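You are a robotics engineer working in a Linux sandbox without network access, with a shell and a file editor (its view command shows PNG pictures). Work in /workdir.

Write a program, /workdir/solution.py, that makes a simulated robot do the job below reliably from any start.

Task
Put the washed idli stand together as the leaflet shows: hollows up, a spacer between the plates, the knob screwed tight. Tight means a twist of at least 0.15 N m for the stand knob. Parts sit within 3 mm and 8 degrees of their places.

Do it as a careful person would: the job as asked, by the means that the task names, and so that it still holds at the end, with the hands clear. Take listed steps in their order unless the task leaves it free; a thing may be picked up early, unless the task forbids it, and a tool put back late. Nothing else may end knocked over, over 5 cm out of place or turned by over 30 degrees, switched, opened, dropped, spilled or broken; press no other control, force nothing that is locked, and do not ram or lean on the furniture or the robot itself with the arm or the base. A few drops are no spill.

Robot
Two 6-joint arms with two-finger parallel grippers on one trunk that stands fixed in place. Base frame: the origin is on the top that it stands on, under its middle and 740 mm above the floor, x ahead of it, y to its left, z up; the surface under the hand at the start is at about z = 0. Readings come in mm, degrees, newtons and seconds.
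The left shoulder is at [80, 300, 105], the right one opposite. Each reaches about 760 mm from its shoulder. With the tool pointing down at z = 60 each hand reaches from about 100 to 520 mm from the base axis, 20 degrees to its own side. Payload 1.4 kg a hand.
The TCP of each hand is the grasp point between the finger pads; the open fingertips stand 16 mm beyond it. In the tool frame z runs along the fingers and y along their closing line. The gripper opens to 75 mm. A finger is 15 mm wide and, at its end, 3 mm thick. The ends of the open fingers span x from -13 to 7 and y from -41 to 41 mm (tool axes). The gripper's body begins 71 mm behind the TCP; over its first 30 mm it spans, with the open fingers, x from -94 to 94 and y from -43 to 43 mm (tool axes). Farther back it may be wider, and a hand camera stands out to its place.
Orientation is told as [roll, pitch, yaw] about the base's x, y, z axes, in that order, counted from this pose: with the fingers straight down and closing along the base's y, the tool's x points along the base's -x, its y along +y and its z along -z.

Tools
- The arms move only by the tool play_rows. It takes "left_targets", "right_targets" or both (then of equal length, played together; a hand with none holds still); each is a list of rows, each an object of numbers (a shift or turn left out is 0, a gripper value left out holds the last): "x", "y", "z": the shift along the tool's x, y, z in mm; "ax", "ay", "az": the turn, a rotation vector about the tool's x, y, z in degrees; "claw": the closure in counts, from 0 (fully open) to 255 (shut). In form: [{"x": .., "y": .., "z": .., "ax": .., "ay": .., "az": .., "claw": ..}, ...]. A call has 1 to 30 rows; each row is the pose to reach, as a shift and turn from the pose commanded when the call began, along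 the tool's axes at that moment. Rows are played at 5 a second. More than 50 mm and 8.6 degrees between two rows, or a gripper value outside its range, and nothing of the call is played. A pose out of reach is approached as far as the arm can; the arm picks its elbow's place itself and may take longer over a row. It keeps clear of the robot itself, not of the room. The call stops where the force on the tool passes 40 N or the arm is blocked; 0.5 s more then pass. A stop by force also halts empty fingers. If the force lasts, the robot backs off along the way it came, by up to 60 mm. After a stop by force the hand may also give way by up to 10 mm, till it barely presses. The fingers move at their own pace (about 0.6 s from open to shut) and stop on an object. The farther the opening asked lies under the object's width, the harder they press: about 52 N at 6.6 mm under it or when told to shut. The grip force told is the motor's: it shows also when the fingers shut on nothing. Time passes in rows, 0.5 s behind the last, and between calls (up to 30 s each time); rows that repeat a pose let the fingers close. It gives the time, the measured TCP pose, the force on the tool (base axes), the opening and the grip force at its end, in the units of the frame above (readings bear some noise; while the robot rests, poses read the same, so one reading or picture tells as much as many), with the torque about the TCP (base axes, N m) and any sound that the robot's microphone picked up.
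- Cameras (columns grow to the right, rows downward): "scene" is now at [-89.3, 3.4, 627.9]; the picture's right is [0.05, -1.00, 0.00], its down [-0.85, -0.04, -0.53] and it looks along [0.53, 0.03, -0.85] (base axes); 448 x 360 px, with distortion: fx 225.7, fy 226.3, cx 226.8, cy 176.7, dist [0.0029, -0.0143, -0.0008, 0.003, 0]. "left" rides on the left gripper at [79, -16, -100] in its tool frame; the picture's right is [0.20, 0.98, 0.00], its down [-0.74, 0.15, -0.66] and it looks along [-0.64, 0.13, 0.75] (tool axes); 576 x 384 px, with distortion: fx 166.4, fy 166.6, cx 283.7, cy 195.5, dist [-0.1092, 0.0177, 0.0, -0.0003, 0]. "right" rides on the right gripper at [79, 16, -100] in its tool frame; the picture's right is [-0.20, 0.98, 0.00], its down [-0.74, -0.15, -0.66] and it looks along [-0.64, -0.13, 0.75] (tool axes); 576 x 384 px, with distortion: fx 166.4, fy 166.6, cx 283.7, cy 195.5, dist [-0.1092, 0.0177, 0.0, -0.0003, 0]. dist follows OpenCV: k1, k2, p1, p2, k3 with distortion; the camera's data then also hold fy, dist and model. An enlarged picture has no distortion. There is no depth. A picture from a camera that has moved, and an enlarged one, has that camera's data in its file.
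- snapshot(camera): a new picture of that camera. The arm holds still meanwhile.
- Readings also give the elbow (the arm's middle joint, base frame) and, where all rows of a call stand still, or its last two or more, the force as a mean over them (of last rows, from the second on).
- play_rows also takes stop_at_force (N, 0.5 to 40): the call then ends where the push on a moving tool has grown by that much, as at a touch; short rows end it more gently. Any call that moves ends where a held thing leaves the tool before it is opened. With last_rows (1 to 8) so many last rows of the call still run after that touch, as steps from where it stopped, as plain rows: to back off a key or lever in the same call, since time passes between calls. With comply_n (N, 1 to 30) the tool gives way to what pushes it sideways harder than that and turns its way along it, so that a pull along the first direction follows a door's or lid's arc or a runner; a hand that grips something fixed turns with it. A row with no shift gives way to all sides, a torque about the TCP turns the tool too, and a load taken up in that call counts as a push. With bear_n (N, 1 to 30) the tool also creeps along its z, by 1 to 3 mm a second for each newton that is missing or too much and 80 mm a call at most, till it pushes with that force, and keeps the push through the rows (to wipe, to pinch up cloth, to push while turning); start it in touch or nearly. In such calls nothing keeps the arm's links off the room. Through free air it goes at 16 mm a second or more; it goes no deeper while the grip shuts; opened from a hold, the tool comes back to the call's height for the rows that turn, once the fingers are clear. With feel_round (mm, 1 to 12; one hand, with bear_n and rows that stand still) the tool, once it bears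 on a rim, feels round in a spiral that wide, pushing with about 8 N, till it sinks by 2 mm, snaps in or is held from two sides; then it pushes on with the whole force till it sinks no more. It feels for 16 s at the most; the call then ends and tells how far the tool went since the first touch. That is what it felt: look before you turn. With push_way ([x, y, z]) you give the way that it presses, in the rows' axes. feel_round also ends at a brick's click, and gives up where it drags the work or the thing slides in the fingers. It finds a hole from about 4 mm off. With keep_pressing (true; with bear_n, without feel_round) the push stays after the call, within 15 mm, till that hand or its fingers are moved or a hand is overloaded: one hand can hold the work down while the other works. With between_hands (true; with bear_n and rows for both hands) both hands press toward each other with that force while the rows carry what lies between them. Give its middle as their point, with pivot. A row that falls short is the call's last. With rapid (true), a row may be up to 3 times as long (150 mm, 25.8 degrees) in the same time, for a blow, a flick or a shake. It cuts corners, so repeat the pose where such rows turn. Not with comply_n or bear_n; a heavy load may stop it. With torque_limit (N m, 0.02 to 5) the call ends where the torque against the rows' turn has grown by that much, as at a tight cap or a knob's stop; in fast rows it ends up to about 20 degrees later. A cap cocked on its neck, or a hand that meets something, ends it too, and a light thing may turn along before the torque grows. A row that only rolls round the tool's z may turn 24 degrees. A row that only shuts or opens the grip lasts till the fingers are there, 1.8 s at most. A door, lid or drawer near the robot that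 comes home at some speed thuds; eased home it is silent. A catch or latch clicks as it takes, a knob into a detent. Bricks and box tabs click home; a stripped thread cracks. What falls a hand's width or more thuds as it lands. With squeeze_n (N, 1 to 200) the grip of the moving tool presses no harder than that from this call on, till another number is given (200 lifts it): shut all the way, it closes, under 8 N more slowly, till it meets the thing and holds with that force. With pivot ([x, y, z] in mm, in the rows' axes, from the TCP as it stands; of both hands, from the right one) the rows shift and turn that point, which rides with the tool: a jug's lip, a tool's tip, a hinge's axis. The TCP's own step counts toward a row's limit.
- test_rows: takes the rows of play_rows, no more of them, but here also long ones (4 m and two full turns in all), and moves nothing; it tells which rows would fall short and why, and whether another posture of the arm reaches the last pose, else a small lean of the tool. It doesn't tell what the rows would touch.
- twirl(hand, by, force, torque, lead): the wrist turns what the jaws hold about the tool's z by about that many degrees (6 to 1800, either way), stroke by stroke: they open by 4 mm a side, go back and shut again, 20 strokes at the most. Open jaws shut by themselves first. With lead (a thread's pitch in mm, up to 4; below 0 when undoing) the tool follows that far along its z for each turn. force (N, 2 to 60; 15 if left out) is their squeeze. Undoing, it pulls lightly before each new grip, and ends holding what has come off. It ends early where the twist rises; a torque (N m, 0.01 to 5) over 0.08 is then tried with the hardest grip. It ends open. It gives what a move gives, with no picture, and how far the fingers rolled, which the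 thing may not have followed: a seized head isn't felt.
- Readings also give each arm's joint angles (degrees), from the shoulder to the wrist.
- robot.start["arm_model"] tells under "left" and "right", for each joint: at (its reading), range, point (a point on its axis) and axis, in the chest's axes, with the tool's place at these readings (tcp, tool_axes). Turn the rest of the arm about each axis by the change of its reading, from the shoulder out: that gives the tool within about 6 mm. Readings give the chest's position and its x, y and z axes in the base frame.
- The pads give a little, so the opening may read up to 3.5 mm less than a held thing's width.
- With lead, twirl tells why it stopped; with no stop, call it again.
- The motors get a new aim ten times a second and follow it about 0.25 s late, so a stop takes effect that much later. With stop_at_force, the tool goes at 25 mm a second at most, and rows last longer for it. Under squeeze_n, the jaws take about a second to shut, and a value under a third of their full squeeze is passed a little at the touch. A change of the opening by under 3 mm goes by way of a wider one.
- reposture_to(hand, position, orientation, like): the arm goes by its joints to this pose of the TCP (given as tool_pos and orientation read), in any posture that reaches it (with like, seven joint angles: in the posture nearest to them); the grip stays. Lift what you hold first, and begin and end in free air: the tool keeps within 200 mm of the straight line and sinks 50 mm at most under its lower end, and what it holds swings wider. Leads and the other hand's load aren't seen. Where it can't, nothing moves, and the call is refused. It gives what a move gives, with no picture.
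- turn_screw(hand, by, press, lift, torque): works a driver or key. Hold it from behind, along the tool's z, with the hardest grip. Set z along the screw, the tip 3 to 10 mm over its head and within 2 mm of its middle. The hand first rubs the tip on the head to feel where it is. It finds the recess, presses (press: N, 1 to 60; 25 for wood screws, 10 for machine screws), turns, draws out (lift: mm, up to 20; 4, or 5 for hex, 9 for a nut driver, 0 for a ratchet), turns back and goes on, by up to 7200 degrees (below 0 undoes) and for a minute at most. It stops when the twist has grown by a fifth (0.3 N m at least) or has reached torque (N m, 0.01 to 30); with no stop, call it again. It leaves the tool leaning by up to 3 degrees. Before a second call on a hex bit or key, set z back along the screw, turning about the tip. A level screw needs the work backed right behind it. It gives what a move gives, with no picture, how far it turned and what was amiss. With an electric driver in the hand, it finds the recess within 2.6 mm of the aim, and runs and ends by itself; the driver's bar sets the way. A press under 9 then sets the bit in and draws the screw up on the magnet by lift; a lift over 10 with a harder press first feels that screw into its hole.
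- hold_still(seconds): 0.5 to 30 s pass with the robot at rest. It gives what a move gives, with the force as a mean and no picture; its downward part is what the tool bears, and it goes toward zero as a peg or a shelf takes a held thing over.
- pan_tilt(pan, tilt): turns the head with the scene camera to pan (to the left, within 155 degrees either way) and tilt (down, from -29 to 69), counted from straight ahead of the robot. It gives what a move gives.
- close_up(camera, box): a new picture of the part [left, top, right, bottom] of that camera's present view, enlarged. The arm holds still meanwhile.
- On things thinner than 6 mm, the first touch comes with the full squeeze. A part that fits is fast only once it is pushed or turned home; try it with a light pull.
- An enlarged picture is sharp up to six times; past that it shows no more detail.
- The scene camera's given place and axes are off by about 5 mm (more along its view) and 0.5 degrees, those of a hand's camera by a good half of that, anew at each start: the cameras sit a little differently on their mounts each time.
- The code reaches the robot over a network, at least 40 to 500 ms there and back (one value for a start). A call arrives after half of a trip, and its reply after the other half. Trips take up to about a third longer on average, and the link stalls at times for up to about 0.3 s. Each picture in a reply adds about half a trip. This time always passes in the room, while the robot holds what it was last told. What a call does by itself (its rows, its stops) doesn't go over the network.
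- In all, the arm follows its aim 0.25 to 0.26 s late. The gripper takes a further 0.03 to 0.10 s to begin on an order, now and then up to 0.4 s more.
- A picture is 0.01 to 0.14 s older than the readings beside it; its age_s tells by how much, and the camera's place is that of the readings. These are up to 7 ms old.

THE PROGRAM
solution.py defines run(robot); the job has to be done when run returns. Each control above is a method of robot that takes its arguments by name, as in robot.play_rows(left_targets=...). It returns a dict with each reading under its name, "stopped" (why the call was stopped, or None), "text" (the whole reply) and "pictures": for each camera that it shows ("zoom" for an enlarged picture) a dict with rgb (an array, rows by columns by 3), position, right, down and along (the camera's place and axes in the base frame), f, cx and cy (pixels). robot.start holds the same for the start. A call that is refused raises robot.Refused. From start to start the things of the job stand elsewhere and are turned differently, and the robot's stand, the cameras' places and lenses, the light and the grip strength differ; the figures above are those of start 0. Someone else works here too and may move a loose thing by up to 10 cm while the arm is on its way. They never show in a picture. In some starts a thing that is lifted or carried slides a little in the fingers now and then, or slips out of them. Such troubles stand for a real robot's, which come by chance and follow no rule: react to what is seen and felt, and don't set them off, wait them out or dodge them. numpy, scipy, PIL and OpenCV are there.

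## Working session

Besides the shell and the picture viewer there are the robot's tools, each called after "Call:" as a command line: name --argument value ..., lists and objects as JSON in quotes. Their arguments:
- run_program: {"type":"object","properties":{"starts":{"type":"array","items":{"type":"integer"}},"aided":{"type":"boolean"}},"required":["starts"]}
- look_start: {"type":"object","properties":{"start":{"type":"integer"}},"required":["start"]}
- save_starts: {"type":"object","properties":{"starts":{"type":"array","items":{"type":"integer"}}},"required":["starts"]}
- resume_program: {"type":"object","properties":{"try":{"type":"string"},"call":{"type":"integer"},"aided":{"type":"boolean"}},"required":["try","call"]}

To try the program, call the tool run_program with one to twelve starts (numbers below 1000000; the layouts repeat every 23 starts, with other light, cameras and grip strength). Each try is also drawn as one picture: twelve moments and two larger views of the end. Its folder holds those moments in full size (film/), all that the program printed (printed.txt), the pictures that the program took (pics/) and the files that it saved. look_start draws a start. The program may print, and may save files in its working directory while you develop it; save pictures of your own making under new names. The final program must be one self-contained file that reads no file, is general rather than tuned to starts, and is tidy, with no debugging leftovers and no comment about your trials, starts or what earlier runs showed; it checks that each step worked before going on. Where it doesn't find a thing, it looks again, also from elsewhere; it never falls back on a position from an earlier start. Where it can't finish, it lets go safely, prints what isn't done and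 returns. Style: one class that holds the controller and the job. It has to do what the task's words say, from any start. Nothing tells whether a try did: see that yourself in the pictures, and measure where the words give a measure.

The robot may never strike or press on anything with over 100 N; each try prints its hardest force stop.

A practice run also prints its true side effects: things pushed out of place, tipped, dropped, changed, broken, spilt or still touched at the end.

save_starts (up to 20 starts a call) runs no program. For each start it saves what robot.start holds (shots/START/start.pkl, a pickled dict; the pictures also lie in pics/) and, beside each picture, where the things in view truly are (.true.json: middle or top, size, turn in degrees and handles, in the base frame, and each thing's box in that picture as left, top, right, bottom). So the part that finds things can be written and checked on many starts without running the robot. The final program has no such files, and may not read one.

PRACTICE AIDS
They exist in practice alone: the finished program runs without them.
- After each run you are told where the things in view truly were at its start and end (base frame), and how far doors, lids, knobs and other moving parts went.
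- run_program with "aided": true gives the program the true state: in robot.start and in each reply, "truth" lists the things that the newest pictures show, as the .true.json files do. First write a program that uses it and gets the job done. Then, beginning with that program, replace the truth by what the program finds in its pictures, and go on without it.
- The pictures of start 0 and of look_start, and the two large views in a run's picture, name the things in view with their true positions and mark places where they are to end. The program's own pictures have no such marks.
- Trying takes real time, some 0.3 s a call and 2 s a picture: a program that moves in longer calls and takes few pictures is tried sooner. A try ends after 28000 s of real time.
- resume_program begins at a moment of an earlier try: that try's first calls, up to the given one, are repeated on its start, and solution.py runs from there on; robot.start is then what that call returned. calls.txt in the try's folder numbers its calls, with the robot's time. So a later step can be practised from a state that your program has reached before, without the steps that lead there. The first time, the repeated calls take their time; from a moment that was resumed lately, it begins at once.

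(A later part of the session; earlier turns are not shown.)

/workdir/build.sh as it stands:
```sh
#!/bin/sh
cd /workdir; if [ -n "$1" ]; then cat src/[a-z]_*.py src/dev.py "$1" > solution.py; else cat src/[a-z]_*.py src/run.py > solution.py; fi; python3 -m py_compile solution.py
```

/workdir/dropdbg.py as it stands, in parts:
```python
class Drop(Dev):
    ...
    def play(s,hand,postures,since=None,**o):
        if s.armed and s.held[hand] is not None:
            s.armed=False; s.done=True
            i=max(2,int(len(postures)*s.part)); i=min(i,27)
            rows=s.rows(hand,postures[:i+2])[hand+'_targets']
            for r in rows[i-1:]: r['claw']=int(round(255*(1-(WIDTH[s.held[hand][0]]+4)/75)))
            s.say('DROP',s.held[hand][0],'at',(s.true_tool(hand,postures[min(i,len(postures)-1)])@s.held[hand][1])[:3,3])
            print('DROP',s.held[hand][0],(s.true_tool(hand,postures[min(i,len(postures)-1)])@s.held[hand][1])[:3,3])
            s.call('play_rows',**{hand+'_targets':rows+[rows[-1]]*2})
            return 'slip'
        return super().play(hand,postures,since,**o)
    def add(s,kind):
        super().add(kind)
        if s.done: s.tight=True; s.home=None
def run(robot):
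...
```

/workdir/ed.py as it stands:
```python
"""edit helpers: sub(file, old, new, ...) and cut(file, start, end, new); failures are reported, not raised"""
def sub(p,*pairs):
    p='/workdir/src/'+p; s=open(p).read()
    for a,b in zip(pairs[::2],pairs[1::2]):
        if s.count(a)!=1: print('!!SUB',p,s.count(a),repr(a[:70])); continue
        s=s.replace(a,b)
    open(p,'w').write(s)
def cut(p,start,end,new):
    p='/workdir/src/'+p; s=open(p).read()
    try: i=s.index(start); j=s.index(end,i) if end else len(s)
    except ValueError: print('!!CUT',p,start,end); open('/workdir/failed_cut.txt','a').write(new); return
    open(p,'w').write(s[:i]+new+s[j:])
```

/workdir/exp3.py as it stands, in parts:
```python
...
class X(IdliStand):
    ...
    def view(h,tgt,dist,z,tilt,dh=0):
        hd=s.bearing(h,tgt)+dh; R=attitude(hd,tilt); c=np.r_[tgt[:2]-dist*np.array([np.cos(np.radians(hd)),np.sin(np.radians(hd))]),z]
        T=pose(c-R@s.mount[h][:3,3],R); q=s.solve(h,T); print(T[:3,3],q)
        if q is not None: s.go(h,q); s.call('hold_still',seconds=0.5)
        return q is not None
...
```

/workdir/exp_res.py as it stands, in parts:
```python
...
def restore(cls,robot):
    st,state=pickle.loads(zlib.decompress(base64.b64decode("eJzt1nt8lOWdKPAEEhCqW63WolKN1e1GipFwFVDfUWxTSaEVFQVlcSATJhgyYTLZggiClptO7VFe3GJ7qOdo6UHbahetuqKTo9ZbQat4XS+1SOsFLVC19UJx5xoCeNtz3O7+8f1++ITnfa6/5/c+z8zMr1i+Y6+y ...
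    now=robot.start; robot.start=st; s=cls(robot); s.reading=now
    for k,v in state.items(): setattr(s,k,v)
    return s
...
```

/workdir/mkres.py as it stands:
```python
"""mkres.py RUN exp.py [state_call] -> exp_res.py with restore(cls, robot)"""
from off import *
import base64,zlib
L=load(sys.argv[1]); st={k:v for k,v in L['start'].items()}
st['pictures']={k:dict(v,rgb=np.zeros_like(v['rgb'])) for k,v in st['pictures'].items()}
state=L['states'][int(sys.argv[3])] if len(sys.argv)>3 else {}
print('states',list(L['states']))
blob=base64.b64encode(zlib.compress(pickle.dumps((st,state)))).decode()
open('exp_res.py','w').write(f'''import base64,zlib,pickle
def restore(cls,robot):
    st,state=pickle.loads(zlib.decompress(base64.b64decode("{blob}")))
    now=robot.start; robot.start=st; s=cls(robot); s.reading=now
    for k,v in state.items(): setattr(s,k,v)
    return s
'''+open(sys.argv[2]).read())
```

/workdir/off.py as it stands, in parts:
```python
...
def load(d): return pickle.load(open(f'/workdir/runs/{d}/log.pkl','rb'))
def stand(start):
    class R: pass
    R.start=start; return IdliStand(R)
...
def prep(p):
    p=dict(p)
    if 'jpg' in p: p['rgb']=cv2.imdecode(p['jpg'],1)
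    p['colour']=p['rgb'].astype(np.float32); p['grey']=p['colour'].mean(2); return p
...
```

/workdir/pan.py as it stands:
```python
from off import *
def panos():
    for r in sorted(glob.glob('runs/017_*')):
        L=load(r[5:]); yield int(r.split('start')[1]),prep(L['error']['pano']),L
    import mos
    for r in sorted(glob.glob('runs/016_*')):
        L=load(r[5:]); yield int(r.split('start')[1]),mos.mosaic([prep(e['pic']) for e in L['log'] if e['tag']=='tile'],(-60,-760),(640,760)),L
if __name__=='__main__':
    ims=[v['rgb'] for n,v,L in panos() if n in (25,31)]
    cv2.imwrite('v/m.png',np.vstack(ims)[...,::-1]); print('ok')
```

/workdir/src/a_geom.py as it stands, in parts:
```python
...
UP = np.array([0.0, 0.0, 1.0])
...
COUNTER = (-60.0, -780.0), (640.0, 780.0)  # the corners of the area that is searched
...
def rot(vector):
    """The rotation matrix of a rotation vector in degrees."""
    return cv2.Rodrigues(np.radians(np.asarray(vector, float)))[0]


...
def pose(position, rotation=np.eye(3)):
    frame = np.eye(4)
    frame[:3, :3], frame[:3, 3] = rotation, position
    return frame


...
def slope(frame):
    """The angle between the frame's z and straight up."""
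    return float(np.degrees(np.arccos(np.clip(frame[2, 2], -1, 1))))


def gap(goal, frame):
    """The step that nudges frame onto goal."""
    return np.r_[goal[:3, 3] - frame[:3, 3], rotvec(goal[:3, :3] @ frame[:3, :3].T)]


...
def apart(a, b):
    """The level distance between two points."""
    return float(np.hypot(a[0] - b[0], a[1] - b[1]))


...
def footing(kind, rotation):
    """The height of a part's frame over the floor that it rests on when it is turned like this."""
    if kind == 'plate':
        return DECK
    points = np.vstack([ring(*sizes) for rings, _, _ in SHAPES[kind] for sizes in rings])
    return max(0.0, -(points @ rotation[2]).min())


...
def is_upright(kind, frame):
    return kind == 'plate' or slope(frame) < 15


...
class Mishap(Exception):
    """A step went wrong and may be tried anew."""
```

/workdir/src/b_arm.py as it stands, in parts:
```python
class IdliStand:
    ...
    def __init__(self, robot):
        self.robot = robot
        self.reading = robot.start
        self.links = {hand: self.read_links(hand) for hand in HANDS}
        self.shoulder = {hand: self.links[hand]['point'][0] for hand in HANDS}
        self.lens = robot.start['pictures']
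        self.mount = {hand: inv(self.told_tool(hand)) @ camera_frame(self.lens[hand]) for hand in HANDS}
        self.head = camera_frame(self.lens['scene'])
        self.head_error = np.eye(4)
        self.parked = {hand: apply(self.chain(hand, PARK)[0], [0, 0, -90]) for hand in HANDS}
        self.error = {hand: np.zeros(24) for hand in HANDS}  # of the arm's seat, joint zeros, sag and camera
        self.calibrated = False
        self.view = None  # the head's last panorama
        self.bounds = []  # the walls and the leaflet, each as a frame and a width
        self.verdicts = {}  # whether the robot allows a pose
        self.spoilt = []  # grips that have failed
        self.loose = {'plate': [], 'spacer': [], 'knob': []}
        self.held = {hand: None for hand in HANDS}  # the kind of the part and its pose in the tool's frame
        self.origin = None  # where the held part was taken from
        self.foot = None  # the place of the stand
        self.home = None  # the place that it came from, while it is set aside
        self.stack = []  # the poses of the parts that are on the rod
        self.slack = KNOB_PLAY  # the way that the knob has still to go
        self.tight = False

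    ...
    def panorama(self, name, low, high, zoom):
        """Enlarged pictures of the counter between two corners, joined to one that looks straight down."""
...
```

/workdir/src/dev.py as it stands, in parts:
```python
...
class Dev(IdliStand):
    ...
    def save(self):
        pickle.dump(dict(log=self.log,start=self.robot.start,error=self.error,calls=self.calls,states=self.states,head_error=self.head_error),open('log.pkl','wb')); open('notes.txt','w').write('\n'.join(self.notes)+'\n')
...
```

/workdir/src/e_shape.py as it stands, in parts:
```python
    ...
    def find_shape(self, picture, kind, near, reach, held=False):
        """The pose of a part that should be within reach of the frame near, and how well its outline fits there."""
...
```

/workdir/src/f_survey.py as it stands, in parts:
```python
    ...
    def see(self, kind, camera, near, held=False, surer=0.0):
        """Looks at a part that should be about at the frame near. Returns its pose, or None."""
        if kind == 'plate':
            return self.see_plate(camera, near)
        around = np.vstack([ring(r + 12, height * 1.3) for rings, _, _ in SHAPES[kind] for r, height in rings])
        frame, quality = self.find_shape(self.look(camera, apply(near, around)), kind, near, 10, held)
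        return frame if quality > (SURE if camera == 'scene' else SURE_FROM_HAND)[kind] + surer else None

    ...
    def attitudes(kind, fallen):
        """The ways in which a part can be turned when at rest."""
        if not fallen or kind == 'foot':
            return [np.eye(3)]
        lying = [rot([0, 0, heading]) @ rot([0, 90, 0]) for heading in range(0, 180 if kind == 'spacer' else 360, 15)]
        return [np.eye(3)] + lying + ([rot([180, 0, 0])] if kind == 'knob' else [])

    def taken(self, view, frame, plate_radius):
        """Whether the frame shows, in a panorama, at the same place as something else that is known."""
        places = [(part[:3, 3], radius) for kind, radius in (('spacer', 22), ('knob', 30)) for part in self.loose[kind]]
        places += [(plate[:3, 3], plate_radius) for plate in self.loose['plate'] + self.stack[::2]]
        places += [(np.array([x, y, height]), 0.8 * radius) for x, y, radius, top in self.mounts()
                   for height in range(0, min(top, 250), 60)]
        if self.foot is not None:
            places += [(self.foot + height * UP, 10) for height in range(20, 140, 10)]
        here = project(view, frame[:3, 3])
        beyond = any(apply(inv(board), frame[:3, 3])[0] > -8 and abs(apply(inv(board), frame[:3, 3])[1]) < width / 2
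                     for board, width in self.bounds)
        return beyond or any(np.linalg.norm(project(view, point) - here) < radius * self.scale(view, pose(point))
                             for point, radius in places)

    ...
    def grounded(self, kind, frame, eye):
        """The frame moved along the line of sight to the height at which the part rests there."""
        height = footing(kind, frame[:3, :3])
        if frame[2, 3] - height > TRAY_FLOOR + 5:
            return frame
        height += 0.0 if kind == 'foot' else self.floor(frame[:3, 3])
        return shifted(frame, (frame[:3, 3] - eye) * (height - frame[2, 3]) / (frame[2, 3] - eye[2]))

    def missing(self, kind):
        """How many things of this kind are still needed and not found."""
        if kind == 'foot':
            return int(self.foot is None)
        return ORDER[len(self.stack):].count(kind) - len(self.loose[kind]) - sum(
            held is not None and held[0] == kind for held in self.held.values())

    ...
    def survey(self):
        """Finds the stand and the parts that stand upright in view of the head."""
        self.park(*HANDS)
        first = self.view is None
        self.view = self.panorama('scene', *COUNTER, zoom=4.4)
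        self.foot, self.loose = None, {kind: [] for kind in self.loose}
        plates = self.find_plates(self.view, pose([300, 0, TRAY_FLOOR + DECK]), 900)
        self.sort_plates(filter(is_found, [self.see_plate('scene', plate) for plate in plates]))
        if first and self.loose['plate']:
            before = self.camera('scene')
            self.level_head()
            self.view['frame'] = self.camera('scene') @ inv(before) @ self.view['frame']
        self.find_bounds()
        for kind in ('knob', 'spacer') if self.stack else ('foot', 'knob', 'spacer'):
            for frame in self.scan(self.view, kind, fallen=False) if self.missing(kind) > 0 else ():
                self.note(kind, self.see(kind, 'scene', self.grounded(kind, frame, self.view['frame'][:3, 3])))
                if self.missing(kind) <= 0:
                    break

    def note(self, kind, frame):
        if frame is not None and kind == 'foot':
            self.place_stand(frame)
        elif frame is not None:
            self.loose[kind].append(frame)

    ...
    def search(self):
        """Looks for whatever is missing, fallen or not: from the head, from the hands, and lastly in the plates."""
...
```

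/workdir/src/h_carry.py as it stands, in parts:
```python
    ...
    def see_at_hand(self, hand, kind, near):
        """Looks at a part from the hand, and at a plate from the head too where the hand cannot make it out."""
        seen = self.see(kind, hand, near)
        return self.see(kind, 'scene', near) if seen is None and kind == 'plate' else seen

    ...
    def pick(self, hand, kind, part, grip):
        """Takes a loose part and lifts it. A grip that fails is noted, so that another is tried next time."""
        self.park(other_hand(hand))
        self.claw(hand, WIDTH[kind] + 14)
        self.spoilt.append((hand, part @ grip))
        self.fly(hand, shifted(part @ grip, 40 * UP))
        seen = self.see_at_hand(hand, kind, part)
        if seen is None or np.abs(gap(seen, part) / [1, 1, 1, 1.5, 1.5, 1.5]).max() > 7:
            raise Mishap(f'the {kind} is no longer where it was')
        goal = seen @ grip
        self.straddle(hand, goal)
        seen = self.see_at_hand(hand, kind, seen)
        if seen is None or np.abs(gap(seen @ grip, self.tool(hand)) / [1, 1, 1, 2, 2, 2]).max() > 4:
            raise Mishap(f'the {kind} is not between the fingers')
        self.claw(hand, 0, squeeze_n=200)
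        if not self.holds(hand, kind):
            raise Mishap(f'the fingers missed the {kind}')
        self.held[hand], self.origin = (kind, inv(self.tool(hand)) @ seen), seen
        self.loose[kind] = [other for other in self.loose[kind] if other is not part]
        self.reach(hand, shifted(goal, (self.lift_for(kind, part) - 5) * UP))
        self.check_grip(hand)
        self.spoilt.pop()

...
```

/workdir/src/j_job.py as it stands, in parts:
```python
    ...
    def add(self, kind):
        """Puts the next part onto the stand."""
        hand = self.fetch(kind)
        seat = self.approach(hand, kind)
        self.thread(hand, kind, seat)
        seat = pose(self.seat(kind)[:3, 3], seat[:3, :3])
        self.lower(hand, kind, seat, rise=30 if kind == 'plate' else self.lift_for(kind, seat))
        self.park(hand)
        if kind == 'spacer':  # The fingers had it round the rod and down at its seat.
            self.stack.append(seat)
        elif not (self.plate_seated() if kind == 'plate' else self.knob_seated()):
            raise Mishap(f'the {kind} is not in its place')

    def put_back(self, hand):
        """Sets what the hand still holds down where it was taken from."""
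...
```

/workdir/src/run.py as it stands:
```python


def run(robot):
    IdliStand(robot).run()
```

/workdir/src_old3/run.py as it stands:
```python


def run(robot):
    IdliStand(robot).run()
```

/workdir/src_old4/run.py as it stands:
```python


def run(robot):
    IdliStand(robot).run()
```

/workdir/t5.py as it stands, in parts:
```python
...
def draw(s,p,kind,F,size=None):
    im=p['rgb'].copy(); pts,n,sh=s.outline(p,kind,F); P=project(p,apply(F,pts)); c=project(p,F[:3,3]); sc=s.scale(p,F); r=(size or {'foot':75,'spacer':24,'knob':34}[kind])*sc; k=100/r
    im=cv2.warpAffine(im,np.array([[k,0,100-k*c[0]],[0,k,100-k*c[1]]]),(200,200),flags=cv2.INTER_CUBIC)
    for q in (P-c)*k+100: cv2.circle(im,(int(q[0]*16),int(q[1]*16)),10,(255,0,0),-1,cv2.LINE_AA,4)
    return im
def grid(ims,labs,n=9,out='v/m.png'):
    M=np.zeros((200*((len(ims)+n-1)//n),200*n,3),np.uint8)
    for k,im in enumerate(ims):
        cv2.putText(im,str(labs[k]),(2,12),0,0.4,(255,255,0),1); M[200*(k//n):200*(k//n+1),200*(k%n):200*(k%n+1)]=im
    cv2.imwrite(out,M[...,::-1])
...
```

View /workdir/runs/029_start50/film.png

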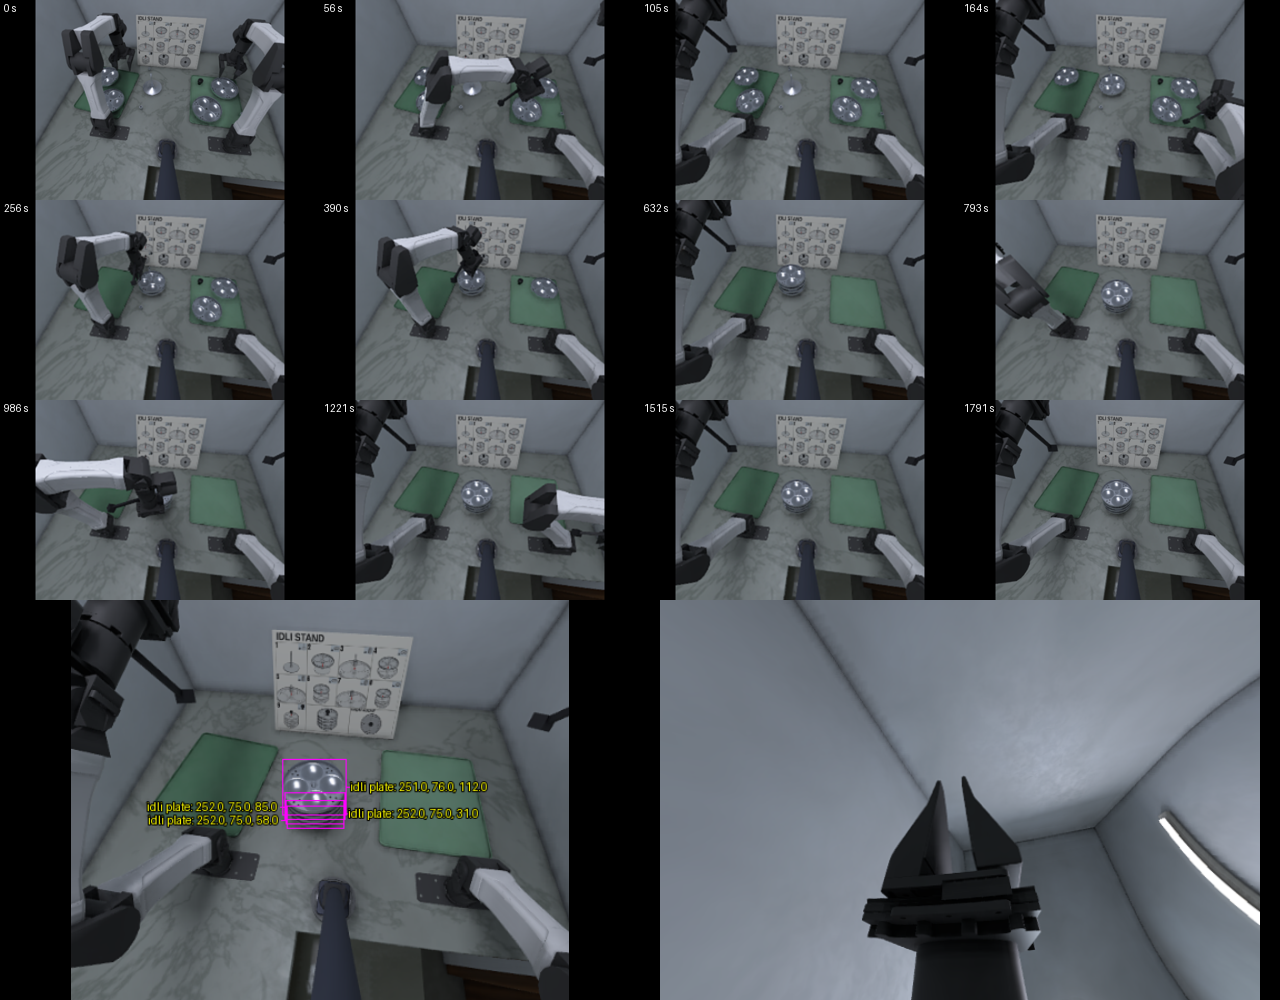

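```bash
cd /workdir && cat > t33.py <<'EOF'
import pickle,glob,re,sys
import numpy as np
for run,n,h in (('028_start88',459,'left'),('029_start87',451,'right'),('029_start92',349,'right')):
    L=pickle.load(open(f'runs/{run}/log.pkl','rb'))
    for c in L['calls']:
        if n-8<=c[0]<=n+1 and h+'_opening' in c[3]: print(run,c[0],c[1],c[2],'t',c[3]['time'],c[3][h+'_tool_pos'],'op',c[3][h+'_opening'],'g',c[3][h+'_grasp_force'],c[3][h+'_ft_force'])
out=[]
for f in sorted(glob.glob('runs/02[689]_*/notes.txt')):
    T=open(f).read().split('\n')
    for i,l in enumerate(T):
        if 's approach' in l and 'plate' in l and 'held' in T[i-1]:
            m=re.search(r'-> \[(.*?)\]',T[i-1])
            if m: out.append([float(x) for x in m[1].split()])
out=np.array(out); print(len(out)); print(np.percentile(np.abs(out),[50,75,90,99],axis=0).round(1))
EOF
python3 t33.py; grep -l "held thing left\|slipped out" runs/0[12]*/notes.txt runs/0[12]*/printed.txt | cut -d/ -f2 | sort -u | tr '\n' ' '
```

```text
028_start88 451 play_rows {} t 477.9 [422.2, 385.7, 35.9] op 16.6 g 0.0 [1.5, 0.6, 1.1]
028_start88 453 play_rows {'squeeze_n': 200} t 479.4 [422.2, 385.7, 35.8] op 1.7 g 52.8 [0.1, -0.6, 0.5]
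028_start88 454 play_rows {} t 480.8 [415.9, 386.3, 61.1] op 1.7 g 53.4 [-0.1, 0.1, -3.1]
028_start88 459 play_rows {} t 484.8 [514.1, 196.4, 158.9] op 0.0 g 40.3 [4.5, -1.3, 1.2]
028_start88 460 play_rows {} t 486.1 [513.6, 197.7, 158.4] op 11.6 g 0.0 [0.0, -0.9, -0.2]
029_start87 444 play_rows {'squeeze_n': 200} t 472.0 [436.8, -347.6, 34.8] op 2.4 g 53.7 [0.4, 0.0, 0.3]
029_start87 445 play_rows {} t 473.3 [432.9, -348.2, 61.5] op 2.4 g 54.2 [-1.6, 0.5, -2.9]
029_start87 451 play_rows {} t 477.6 [464.2, -179.7, 158.6] op 0.1 g 41.0 [0.8, 0.4, 1.2]
029_start87 452 play_rows {} t 478.9 [464.6, -179.9, 158.5] op 11.8 g 0.0 [0.4, 0.1, 0.1]
029_start92 342 play_rows {'squeeze_n': 200} t 299.1 [435.9, -376.3, 33.7] op 1.7 g 52.0 [-1.0, 0.5, -0.3]
029_start92 343 play_rows {} t 300.3 [435.2, -377.3, 62.1] op 1.7 g 52.0 [0.3, 0.0, -1.3]
029_start92 349 play_rows {} t 303.0 [488.3, -262.6, 151.3] op 0.1 g 39.7 [0.9, -0.7, 0.9]
029_start92 350 play_rows {} t 304.1 [488.2, -263.0, 151.1] op 12.0 g 0.0 [-0.6, 0.8, -0.5]
125
[[3.7 1.5 1.1 0.5 0.2 3.4]
 [5.4 2.9 1.6 0.8 0.4 5.9]
 [7.3 4.8 2.3 1.  0.7 6.5]
 [9.6 7.9 3.3 2.  1.5 7.6]]
018_start54 020_start58 020_start59 020_start60 020_start63 023_start56 025_start66 028_start88 029_start87 029_start92 
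```

```bash
cd /workdir && for r in 018_start54 020_start58 020_start59 020_start60 020_start63 023_start56 025_start66; do echo "== $r"; grep -m1 -B3 "held thing left\|slipped out" runs/$r/notes.txt | cut -c1-150; done; python3 - <<'EOF'
import pickle,re
for run in '020_start58 020_start59 020_start60 020_start63 023_start56'.split():
    L=pickle.load(open(f'runs/{run}/log.pkl','rb'))
    C=[c for c in L['calls'] if 'left_opening' in c[3]]
    for i,c in enumerate(C):
        if c[3].get('stopped') and 'held thing' in c[3]['stopped']:
            h='left' if 'left hand' in c[3]['stopped'] else 'right'
            for d in C[i-1:i+1]: print(run,d[0],'t',d[3]['time'],d[3][h+'_tool_pos'],'op',d[3][h+'_opening'],'g',d[3][h+'_grasp_force'])
EOF
```

```text
== 018_start54
104 184s     see plate right  [ 249.6 -314.2   17.4] -> [ 0.6  0.6 -0.   0.  -0.1  0.1] 
107 187s     see plate scene held [ 250.6 -314.2   48. ] -> [ 7.8 -0.8  1.   0.8  0.1 -6.6] 
107 187s approach right plate
108 190s   STOP play_rows stopped in row 8 (right hand): the held thing left the tool; the commanded pose is now the measured one
== 020_start58
195 265s     see plate left  [270.6 203.8  17.5] -> [-0.  -0.2  0.3 -0.  -0.  -0. ] 
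198 269s     see plate scene held [266.5 203.7  47.2] -> [-1.3  1.4 -1.4  0.5  0.2 -1.1] 
198 269s approach left plate
200 273s   STOP play_rows stopped in row 9 (left hand): the held thing left the tool; the commanded pose is now the measured one
== 020_start59
104 141s pick right plate [ 256.6 -395.6   18. ]/0 [-73.4 -26.5  18.8]/166
107 153s     see plate right  [ 256.6 -395.6   18. ] -> [-0.1 -0.3  0.2  0.  -0.  -0.1] 
113 160s     see plate right  [ 256.5 -395.9   18.1] -> [ 0.3 -0.2 -0.2 -0.1 -0.   0.1] 
115 164s !! pick the plate slipped out of the fingers
== 020_start60
361 487s     see plate left  [397.8 479.5  17.6] -> [ 0.8 -0.9  0.1  0.   0.  -0.1] 
364 490s     see plate scene held [399.7 479.9  43.8] -> [  2.6   4.8 -25.5  -0.   -0.4   3.8] 
364 490s approach left plate
366 493s   STOP play_rows stopped in row 1 (left hand): the held thing left the tool; the commanded pose is now the measured one
== 020_start63
247 262s     see spacer left  [253.7 365.5  16.2] -> [ 1.4 -0.1 -0.2  0.  -0.   0. ] q0.96
250 264s     see spacer left held [255.4 365.1  49.5] -> [-0.7  0.4 -0.2  0.5 -0.6  0.1] q0.83
250 264s approach left spacer
252 268s   STOP play_rows stopped in row 13 (left hand): the held thing left the tool; the commanded pose is now the measured one
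== 023_start56
== 025_start66
766 1162s   = knob_slack 1.15
766 1162s carry_stand [272.  133.4  -0.5]
772 1170s     knob slack 1.1 turned 0.0 [203.   18.6   0.6] F [-2.5, 3.0, -2.7] T [-0.06, -0.05, 0.02] op 48.1
783 1185s   STOP play_rows stopped in row 22 (left hand): the held thing left the tool; the commanded pose is now the measured one
020_start58 197 t 268.8 [246.9, 283.6, 67.1] op 1.9 g 59.2
020_start58 200 t 272.6 [299.8, 105.6, 174.2] op 0.0 g 45.5
020_start60 363 t 490.5 [386.7, 552.6, 62.9] op 4.2 g 0.0
020_start60 366 t 492.7 [386.2, 552.2, 62.8] op 0.0 g 36.9
020_start63 249 t 264.1 [246.8, 363.7, 73.0] op 16.4 g 57.1
020_start63 252 t 267.8 [280.3, 75.5, 163.5] op 0.0 g 43.7
020_start63 595 t 732.0 [359.4, -496.4, 68.3] op 3.1 g 56.8
020_start63 598 t 735.0 [390.9, -340.4, 146.2] op 0.0 g 38.2grep: runs/023_start56/notes.txt: No such file or directory
Traceback (most recent call last):
  File "<stdin>", line 3, in <module>
FileNotFoundError: [Errno 2] No such file or directory: 'runs/023_start56/log.pkl'
```

```bash
cd /workdir && for s in 87 90 49 51 53 89; do echo "== $s"; sed -n '/DROP/,$p' runs/029_start$s/notes.txt | grep -v "  see \|knob_slack\|approach\|thread\|lower\|let_go\|s survey\|s search" | cut -c1-175 | head -11; done; echo; sed -n '/DROP/,$p' runs/029_start50/notes.txt | grep "SND\|inspect" | cut -c1-120 | head -14
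```

```text
== 87
549 570s DROP knob at [418.6 -93.9 107. ]
571 580s   = [303.9 132.5   0.2] {'plate': '()', 'spacer': '()', 'knob': '([ 415.7 -123.3   23.4]/0)'} ['[ 204. -544.    0.]/0', '[164. 646.   0.]/0', '[547.9  39.2   0. ]/35'
573 580s   = [303.9 132.5   0.2] {'plate': '()', 'spacer': '()', 'knob': '([ 415.7 -123.3   23.4]/0)'} ['[ 204. -544.    0.]/0', '[164. 646.   0.]/0', '[547.9  39.2   0. ]/35'
573 580s add knob
576 580s pick right knob [ 415.7 -123.3   23.4]/0 [-3.  -1.1 17.5]/150
== 90
510 626s DROP knob at [ 471.1 -155.8  174.3]
511 631s   SND ['heard: thud']
532 638s   = [451.3 -85.4   0.2] {'plate': '()', 'spacer': '()', 'knob': '([ 476.6 -224.2   23.5]/0)'} ['[ 169.2 -593.5    0. ]/0', '[190.8 595.2   0. ]/0']
534 638s   = [451.3 -85.4   0.2] {'plate': '()', 'spacer': '()', 'knob': '([ 476.6 -224.2   23.5]/0)'} ['[ 169.2 -593.5    0. ]/0', '[190.8 595.2   0. ]/0']
534 638s add knob
536 638s pick right knob [ 476.6 -224.2   23.5]/0 [-2.  -0.3 17.9]/158
== 49
407 357s DROP spacer at [241.6 -60.9 150. ]
408 362s   SND ['heard: thud']
430 369s   = [172.3 -24.2   0.1] {'plate': '([448.3 325.8  17.5]/0)', 'spacer': '()', 'knob': '([ 451.2 -220.3   23.5]/0)'} ['[ 193.6 -645.8    0. ]/0', '[223.3 545.2   0. ]/0
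430 369s spacer_seated
443 397s   = spacer_seated False
443 397s inspect spacer [ 107.1 -274.9    9. ]/90
443 397s peer [ 107.1 -274.9    9. ] 200
443 397s peer [ 119.4 -415.6   -0. ] 260
443 397s peer [117.  416.8  -0. ] 260
443 397s peer [302.  -32.3  -0. ] 260
446 422s   = peer right
== 51
396 429s DROP spacer at [361.   63.2 107.6]
420 440s   = [301.5 -90.4  -0.1] {'plate': '([437.3 362.5  17.9]/0)', 'spacer': '([359.3  82.7  12. ]/0)', 'knob': '([ 434.1 -269.    23.4]/0)'} ['[ 213.6 -642.7    0. ]/0', '
420 440s   = [301.5 -90.4  -0.1] {'plate': '([437.3 362.5  17.9]/0)', 'spacer': '([359.3  82.7  12. ]/0)', 'knob': '([ 434.1 -269.    23.4]/0)'} ['[ 213.6 -642.7    0. ]/0', '
420 440s add spacer
424 440s pick left spacer [359.3  82.7  12. ]/0 [-1.5  1.3 16.9]/158
== 53
275 243s DROP spacer at [352.8 213.4 145.5]
276 246s   SND ['heard: thud']
305 252s   = [ 372.6 -124.6    0.6] {'plate': '([260.5 253.5  17.6]/0 [427.9 352.8  17.7]/0)', 'spacer': '([247.2  75.3  12. ]/0)', 'knob': '([ 416.5 -299.    23.4]/0)'} ['[ 3
305 252s spacer_seated
319 281s   = spacer_seated False
319 281s inspect spacer [ 125.  -315.1    9. ]/90
319 281s peer [ 125.  -315.1    9. ] 200
322 303s   = peer right
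323 303s inspect spacer [-38.9 505.    9. ]/90
323 303s peer [-38.9 505.    9. ] 200
323 303s inspect spacer [ -33.1 -501.1    9. ]/90
== 89
183 184s DROP spacer at [347.3  14.5 171.3]
184 190s   SND ['heard: thud']
210 197s   = [273.8 137.1   0.3] {'plate': '([445.8 429.   17.6]/0 [ 267.1 -213.9   17.6]/0 [ 419.3 -334.1   17.9]/0)', 'spacer': '([373.8 182.   12. ]/0 [191.3 552.7  12. ]/0
210 197s spacer_seated
223 237s   = spacer_seated False
223 237s inspect spacer [373.  -29.1   9. ]/90
223 237s peer [373.  -29.1   9. ] 200
226 263s   = peer right
227 263s   = inspect [374. -28.   9.]/91
227 263s   = [273.8 137.1   0.3] {'plate': '([445.8 429.   17.6]/0 [ 267.1 -213.9   17.6]/0 [ 419.3 -334.1   17.9]/0)', 'spacer': '([373.8 182.   12. ]/0 [191.3 552.7  12. ]/0
229 268s add spacer

489 460s   SND ['heard: thud']
511 465s inspect knob [-51.  585.1  16.4]/90
556 554s inspect knob [193.   -4.8  16.4]/90
569 570s inspect knob [-35.1 597.3  19.5]/0
608 615s inspect knob [215.2  18.9  19.5]/0
612 623s inspect knob [222.9   4.8  16.4]/90
721 775s inspect knob [ -8.8 607.   19.5]/0
759 820s inspect knob [201.1   0.8  16.4]/90
786 873s inspect knob [165.  515.6  20.4]/90
825 936s inspect knob [ -8.8 609.   19.5]/0
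862 986s inspect knob [197.1   2.8  19.5]/0
924 1101s inspect knob [-10.9 607.   19.5]/0
960 1146s inspect knob [199.1  -5.3  16.4]/90
1022 1260s inspect knob [ -8.8 605.   19.5]/0
```

```bash
cd /workdir && cat > p1.py <<'EOF'
from ed import *
sub('b_arm.py',"        self.spoilt = []  # grips that have failed\n","        self.spoilt = []  # grips that have failed\n        self.doubtful = []  # places where a hand has not found what the head saw\n")
sub('h_carry.py',"""            raise Mishap(f'the {kind} is no longer where it was')
""","""            self.doubtful.append(part[:3, 3])
            raise Mishap(f'the {kind} is no longer where it was')
""")
sub('f_survey.py',"""                self.note(kind, self.see(kind, 'scene', self.grounded(kind, frame, self.view['frame'][:3, 3])))
                if self.missing(kind) <= 0:
""","""                frame = self.grounded(kind, frame, self.view['frame'][:3, 3])
                if kind == 'foot' or all(apart(frame[:3, 3], place) > 15 for place in self.doubtful):
                    self.note(kind, self.see(kind, 'scene', frame))
                if self.missing(kind) <= 0:
""")
EOF
python3 p1.py; cat > exp.py <<'EOF'
def run(robot):
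    s=restore(Dev,robot); s.doubtful=[]
    try:
        s.view=s.panorama('scene', *COUNTER, zoom=4.4)
        s.run()
    finally: s.save()
EOF
python3 mkres.py 029_start92 exp.py 619 && ./build.sh exp_res.py
```

```text
states [112, 156, 200, 249, 281, 326, 374, 437, 488, 525, 572, 619, 648, 677, 706, 735, 764, 793]
```

Call:
resume_program --try "029_start92" --call 619

```text
start 92: the program ran to its end; ended at 1759 s after 928 calls; force stops 0; side effects: none; picture: runs/030_start92/film.png
truly, at the start (base frame, mm): idli stand foot middle [442.0, 57.0, 65.0], turned 14.0 degrees; idli plate middle [267.0, 335.0, 16.0], turned -95.0 degrees; idli plate middle [227.0, -221.0, 16.0], turned -62.0 degrees; spacer sleeve middle [330.0, -467.0, 12.0], turned -88.0 degrees; idli plate middle [435.0, 431.0, 16.0], turned -55.0 degrees; spacer sleeve middle [291.0, 447.0, 16.0], turned 28.0 degrees; idli plate middle [401.0, -306.0, 16.0], turned -22.0 degrees; stand knob middle [382.0, -145.0, 24.0], turned 138.0 degrees; light green tray middle [314.0, -264.0, 6.0], turned -82.0 degrees; green tray middle [351.0, 383.0, 6.0], turned -95.0 degrees; leaflet middle [646.0, 55.0, 133.0], turned -89.0 degrees
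truly, at the end (base frame, mm): idli stand foot middle [328.0, 20.0, 65.0], turned 13.0 degrees; idli plate middle [329.0, 21.0, 31.0], turned -121.0 degrees; idli plate middle [328.0, 20.0, 58.0], turned -76.0 degrees; idli plate middle [329.0, 21.0, 85.0], turned -121.0 degrees; spacer sleeve middle [328.0, 20.0, 45.0], turned -49.0 degrees; idli plate middle [328.0, 20.0, 112.0], turned 14.0 degrees; stand knob middle [526.0, -174.0, 15.0], turned -67.0 degrees
Trying again: the knob is no longer where it was.
Trying again: no knob is found within reach.
Trying again: no knob is found within reach.
Trying again: no knob is found within reach.
Trying again: no knob is found within reach.
Trying again: no knob is found within reach.
Trying again: no knob is found within reach.
Not done, as no knob is found within reach. Still to do: put on a knob, tighten the knob, carry the stand back.
```

```bash
cd /workdir && grep -v "  see plate\|knob_slack\|let_go\|s survey\|s search" runs/030_start92/notes.txt | cut -c1-150 | head -44; cat t29.py | head -20; grep -n "^def " t5.py off.py | cut -c1-120
```

```text
16 514s add knob
19 514s pick right knob [ 507.6 -168.5   19.5]/0 [-4.3 -0.8 17. ]/142
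23 522s     see knob right  [ 507.6 -168.5   19.5] -> None q0.24
23 522s !! pick the knob is no longer where it was
43 529s   = [438.4  63.3  -0.2] {'plate': '()', 'spacer': '()', 'knob': '()'} ['[ 188.7 -540.9    0. ]/0', '[158.3 650.4   0. ]/0']
45 529s     see knob scene  [438.4  63.3 136.8] -> None q0.07
45 529s inspect knob [ 519.  -167.    16.4]/90
45 529s peer [ 519.  -167.    16.4] 200
48 568s   = peer right
49 568s peer [ 114.9 -417.8   -0. ] 260
49 568s peer [116.3 417.2  -0. ] 260
54 578s   = peer left
58 578s inspect knob [  9.2 362.1  16.4]/90
58 578s peer [  9.2 362.1  16.4] 200
61 587s   = peer left
62 587s peer [567.6  77.9  -0. ] 260
62 587s peer [  60. -480.    0.] 260
69 599s   = peer right
73 599s peer [ 260. -560.    0.] 260
73 599s peer [ 460. -420.    0.] 260
75 599s peer [ 320. -200.    0.] 260
80 610s   = peer right
84 610s inspect knob [ 414.  -115.1   23.5]/0
84 610s peer [ 414.  -115.1   23.5] 200
87 617s   = peer right
88 617s peer [ 100. -110.    0.] 260
91 621s   = peer right
95 621s inspect knob [237.  -18.9  19.5]/0
95 621s peer [237.  -18.9  19.5] 200
98 628s   = peer right
99 628s peer [ 60. 480.   0.] 260
104 638s   = peer left
108 638s inspect knob [-43.1 613.   16.4]/90
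108 638s peer [-43.1 613.   16.4] 200
108 638s peer [260. 560.   0.] 260
111 646s   = peer left
115 646s peer [460. 420.   0.] 260
118 654s   = peer left
122 654s peer [320. 200.   0.] 260
125 661s   = peer left
129 661s peer [100. 110.   0.] 260
132 669s   = peer left
136 669s inspect knob [224.9   8.8  19.5]/0
136 669s peer [224.9   8.8  19.5] 200
from t5 import *
import re
ims=[];labs=[]
for d in sorted(glob.glob('runs/020_*')):
    L=load(d[5:]); s=stand(L['start'])
    for e in L['log']:
        if e['tag'] in sys.argv[1:] and e['cam']!='scene':
            kind=e['tag'].split(':')[0]; p=prep(e['pic']); F,q=s.find_shape(p,kind,e['near'],10,'held' in e['tag'])
            if q<float(sys.argv[-1]): ims.append(draw(s,p,kind,F)); labs.append('%s %d q%.2f d%.1f'%(d[-2:],e['n'],q,np.linalg.norm(gap(F,e['near'])[:3])))
print(len(ims)); grid(ims[:36],labs,9)
t5.py:2:def draw(s,p,kind,F,size=None):
t5.py:7:def grid(ims,labs,n=9,out='v/m.png'):
off.py:4:def load(d): return pickle.load(open(f'/workdir/runs/{d}/log.pkl','rb'))
off.py:5:def stand(start):
off.py:8:def shot(n):
off.py:13:def prep(p):
off.py:17:def montage(ims,cols,sc=1.,labels=None,out='v/m.png'):
```

```bash
cd /workdir && sed -n 1,12p t5.py && cat > t34.py <<'EOF'
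from t5 import *
L=load('030_start92'); s=stand(load('029_start92')['start'])
e=[e for e in L['log'] if e['cam']=='right' and 47<=e['n']<=49][0]
p=prep(e['pic']); floor=np.array([519,-167,0.])
fits=[s.find_shape(p,'knob',pose(floor+footing('knob',a)*UP,a),14) for a in s.attitudes('knob',True)]
fits.sort(key=lambda f:-f[1])
ims=[draw(s,p,'knob',F) for F,q in fits[:5]]; labs=['q%.2f %s'%(q,F[:3,2].round(2)) for F,q in fits[:5]]
print(labs,[F[:3,3].round() for F,q in fits[:5]],p['frame'][:3,3],p['rgb'].shape)
grid(ims,labs,5); cv2.imwrite('v/n.png',p['rgb'][...,::-1])
EOF
python3 t34.py && python3 -c "
import cv2,numpy as np
a=cv2.imread('/workdir/v/m.png');b=cv2.imread('/workdir/v/n.png');b=cv2.resize(b,None,fx=a.shape[0]*1.5/b.shape[0],fy=a.shape[0]*1.5/b.shape[0]);w=max(a.shape[1],b.shape[1])
cv2.imwrite('/workdir/v/m.png',np.vstack([np.pad(x,((0,0),(0,w-x.shape[1]),(0,0))) for x in (a,b)]))"
```

```text
from pan import *
def draw(s,p,kind,F,size=None):
    im=p['rgb'].copy(); pts,n,sh=s.outline(p,kind,F); P=project(p,apply(F,pts)); c=project(p,F[:3,3]); sc=s.scale(p,F); r=(size or {'foot':75,'spacer':24,'knob':34}[kind])*sc; k=100/r
    im=cv2.warpAffine(im,np.array([[k,0,100-k*c[0]],[0,k,100-k*c[1]]]),(200,200),flags=cv2.INTER_CUBIC)
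    for q in (P-c)*k+100: cv2.circle(im,(int(q[0]*16),int(q[1]*16)),10,(255,0,0),-1,cv2.LINE_AA,4)
    return im
def grid(ims,labs,n=9,out='v/m.png'):
    M=np.zeros((200*((len(ims)+n-1)//n),200*n,3),np.uint8)
    for k,im in enumerate(ims):
        cv2.putText(im,str(labs[k]),(2,12),0,0.4,(255,255,0),1); M[200*(k//n):200*(k//n+1),200*(k%n):200*(k%n+1)]=im
    cv2.imwrite(out,M[...,::-1])
if __name__=='__main__':
['q0.51 [ 0.86  0.51 -0.06]', 'q0.48 [ 0.01 -0.03 -1.  ]', 'q0.42 [-0.84 -0.54 -0.01]', 'q0.42 [-0.  0.  1.]', 'q0.41 [-0.72 -0.7  -0.01]'] [array([ 511., -174.,   16.]), array([ 520., -169.,   19.]), array([ 518., -170.,   16.]), array([ 509., -175.,   19.]), array([ 517., -169.,   16.])] [ 409.99 -206.48  170.61] (384, 576, 3)
```

View /workdir/v/m.png

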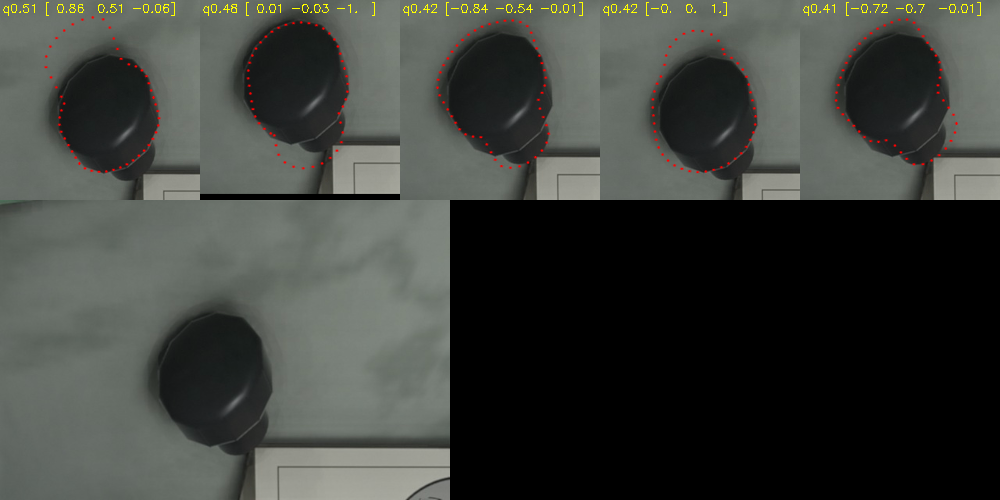

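```bash
cd /workdir && cat > p1.py <<'EOF'
from ed import *
cut('f_survey.py',"        lying = [rot([0, 0, heading])","    def taken(",'''        if kind == 'spacer':
            return [np.eye(3)] + [rot([0, 0, heading]) @ rot([0, 90, 0]) for heading in range(0, 180, 15)]
        lying = [rot([0, 0, heading]) @ rot([0, tip, 0]) for heading in range(0, 360, 15) for tip in (75, 90)]
        return [np.eye(3), *lying, rot([180, 0, 0])]

''')
EOF
python3 p1.py; ./build.sh; head -3 off.py; python3 t34.py
```

```text
import sys,pickle,glob,json,time,numpy as np
exec(''.join(open(f).read() for f in sorted(glob.glob('/workdir/src/[a-z]_*.py'))))
np.set_printoptions(precision=2,suppress=True,linewidth=190)
['q0.55 [-0.81 -0.49  0.31]', 'q0.52 [-0.93  0.24  0.28]', 'q0.51 [ 0.86  0.51 -0.06]', 'q0.48 [ 0.01 -0.03 -1.  ]', 'q0.45 [-0.68 -0.68  0.28]'] [array([ 521., -168.,   16.]), array([ 522., -173.,   15.]), array([ 511., -174.,   16.]), array([ 520., -169.,   19.]), array([ 520., -166.,   16.])] [ 409.99 -206.48  170.61] (384, 576, 3)
```

```bash
cd /workdir && sed -i 's/^        s.run()/        globals().update(ATTEMPTS=4); s.screw=lambda: setattr(s,"tight",True); s.run()/' exp.py && python3 mkres.py 029_start92 exp.py 619 && ./build.sh exp_res.py
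```

```text
states [112, 156, 200, 249, 281, 326, 374, 437, 488, 525, 572, 619, 648, 677, 706, 735, 764, 793]
```

Call:
resume_program --try "029_start92" --call 619

```text
start 92: the program ran to its end; ended at 728 s after 158 calls; force stops 0; side effects: none; picture: runs/031_start92/film.png
truly, at the start (base frame, mm): idli stand foot middle [442.0, 57.0, 65.0], turned 14.0 degrees; idli plate middle [267.0, 335.0, 16.0], turned -95.0 degrees; idli plate middle [227.0, -221.0, 16.0], turned -62.0 degrees; spacer sleeve middle [330.0, -467.0, 12.0], turned -88.0 degrees; idli plate middle [435.0, 431.0, 16.0], turned -55.0 degrees; spacer sleeve middle [291.0, 447.0, 16.0], turned 28.0 degrees; idli plate middle [401.0, -306.0, 16.0], turned -22.0 degrees; stand knob middle [382.0, -145.0, 24.0], turned 138.0 degrees; light green tray middle [314.0, -264.0, 6.0], turned -82.0 degrees; green tray middle [351.0, 383.0, 6.0], turned -95.0 degrees; leaflet middle [646.0, 55.0, 133.0], turned -89.0 degrees
truly, at the end (base frame, mm): idli plate middle [442.0, 57.0, 31.0], turned -120.0 degrees; idli plate middle [441.0, 56.0, 58.0], turned -75.0 degrees; idli plate middle [443.0, 57.0, 85.0], turned -120.0 degrees; idli plate middle [443.0, 57.0, 112.0], turned 15.0 degrees; stand knob middle [526.0, -174.0, 15.0], turned -67.0 degrees
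Trying again: the knob is no longer where it was.
Trying again: the knob is not between the fingers.
Trying again: the knob is not between the fingers.
Not done, as the knob is not between the fingers. Still to do: put on a knob, tighten the knob.
```

```bash
cd /workdir && grep -v "  see plate\|knob_slack\|let_go\|s survey\|s search" runs/031_start92/notes.txt | cut -c1-210 | sed -n '5,26p'; cat > t35.py <<'EOF'
from t5 import *
L=load(sys.argv[1]); s=stand(load(sys.argv[2])['start']); ims=[];labs=[]
for e in L['log']:
    if e['cam']!='scene' and e['tag'].startswith('knob') and slope(e['near'])>float(sys.argv[3]):
        p=prep(e['pic']); F,q=s.find_shape(p,'knob',e['near'],10,'held' in e['tag'])
        ims.append(draw(s,p,'knob',F)); labs.append('%d q%.2f sl%.0f'%(e['n'],q,slope(F)))
grid(ims[:12],labs,6)
EOF
python3 t35.py 031_start92 029_start92 30
```

```text
43 529s   = [438.4  63.3  -0.2] {'plate': '()', 'spacer': '()', 'knob': '()'} ['[ 184.7 -540.9    0. ]/0', '[158.3 650.4   0. ]/0']
45 529s     see knob scene  [438.4  63.3 136.8] -> None q0.05
45 529s inspect knob [ 521.1 -167.    15.5]/75
45 529s peer [ 521.1 -167.    15.5] 200
48 569s   = peer right
49 569s   = inspect [ 520.8 -166.9   15.6]/72
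49 569s   = [438.4  63.3  -0.2] {'plate': '()', 'spacer': '()', 'knob': '([ 520.8 -166.9   15.6]/72)'} ['[ 184.7 -540.9    0. ]/0', '[158.3 650.4   0. ]/0']
51 576s add knob
52 576s plan_righting knob [ 520.8 -166.9   15.6]/72
58 576s   = plan_righting (right [-7.7 -0.  16.7]/150 ([ 230. -160.    4.] [ 150. -100.    0.] [ 270. -240.    4.] [ 270. -300.    4.] [ 210. -100.    0.] [ 290. -180.    4.] [ 170. -160.    4.] [  90. -100.   
58 576s shift knob [ 520.8 -166.9   15.6]/72 right [-7.7 -0.  16.7]/150 ([ 230. -160.    4.] [ 150. -100.    0.] [ 270. -240.    4.] [ 270. -300.    4.] [ 210. -100.    0.] [ 290. -180.    4.] [ 170. -160.    4
58 576s pick right knob [ 520.8 -166.9   15.6]/72 [-7.7 -0.  16.7]/150
62 585s     see knob right  [ 520.8 -166.9   15.6] -> [-3.4 -3.2 -0.   0.1  0.2  1.2] q0.63
69 590s     see knob right  [ 517.4 -170.1   15.5] -> None q0.35
69 590s !! pick the knob is not between the fingers
89 597s   = [438.4  63.3  -0.2] {'plate': '()', 'spacer': '()', 'knob': '()'} ['[ 188.7 -540.9    0. ]/0', '[158.3 650.4   0. ]/0']
91 597s     see knob scene  [438.4  63.3 136.8] -> None q0.06
91 597s inspect knob [ 521.1 -167.    15.5]/75
91 597s peer [ 521.1 -167.    15.5] 200
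93 636s   = peer right
94 636s   = inspect [ 520.8 -167.2   15.6]/71
94 636s   = [438.4  63.3  -0.2] {'plate': '()', 'spacer': '()', 'knob': '([ 520.8 -167.2   15.6]/71)'} ['[ 188.7 -540.9    0. ]/0', '[158.3 650.4   0. ]/0']
```

View /workdir/v/m.png

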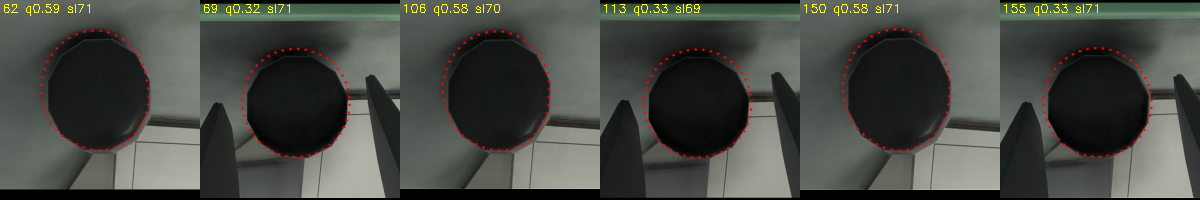

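```bash
cd /workdir && cat > p1.py <<'EOF'
from ed import *
sub('h_carry.py',"""        seen = self.see_at_hand(hand, kind, seen)
        if seen is None or np.abs(gap(seen @ grip""","""        closer = self.see_at_hand(hand, kind, seen)
        if closer is not None or is_upright(kind, seen):  # From close by, a fallen part may merge with its shadow.
            seen = closer
        if seen is None or np.abs(gap(seen @ grip""")
EOF
python3 p1.py; ./build.sh exp_res.py
```

```text
(no output)
```

Call:
resume_program --try "029_start92" --call 619

```text
start 92: the program ran to its end; ended at 648 s after 128 calls; force stops 0; side effects: none; picture: runs/032_start92/film.png
truly, at the start (base frame, mm): idli stand foot middle [442.0, 57.0, 65.0], turned 14.0 degrees; idli plate middle [267.0, 335.0, 16.0], turned -95.0 degrees; idli plate middle [227.0, -221.0, 16.0], turned -62.0 degrees; spacer sleeve middle [330.0, -467.0, 12.0], turned -88.0 degrees; idli plate middle [435.0, 431.0, 16.0], turned -55.0 degrees; spacer sleeve middle [291.0, 447.0, 16.0], turned 28.0 degrees; idli plate middle [401.0, -306.0, 16.0], turned -22.0 degrees; stand knob middle [382.0, -145.0, 24.0], turned 138.0 degrees; light green tray middle [314.0, -264.0, 6.0], turned -82.0 degrees; green tray middle [351.0, 383.0, 6.0], turned -95.0 degrees; leaflet middle [646.0, 55.0, 133.0], turned -89.0 degrees
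truly, at the end (base frame, mm): idli stand foot middle [442.0, 57.0, 65.0], turned 14.0 degrees; idli plate middle [442.0, 58.0, 31.0], turned -120.0 degrees; idli plate middle [441.0, 57.0, 58.0], turned -75.0 degrees; idli plate middle [442.0, 57.0, 85.0], turned -120.0 degrees; idli plate middle [443.0, 57.0, 112.0], turned 15.0 degrees; stand knob middle [442.0, 57.0, 141.0], turned 38.0 degrees
Trying again: the knob is no longer where it was.
The idli stand is put together and its knob is tight.
```

```bash
cd /workdir && sed -i 's/i=max(2,int(len(postures)\*s.part)); i=min(i,27)/i=max(2,min(len(postures)-3,int(5+s.part*9)))/; s/if s.done: s.tight=True; s.home=None/if len(s.stack)==8: s.tight=True; s.home=None/; s/^SALT=0; WHICH=.*/SALT=1; WHICH=[7,7,7,1,3,5,5,2,6]/' dropdbg.py && ./build.sh dropdbg.py
```

```text
(no output)
```

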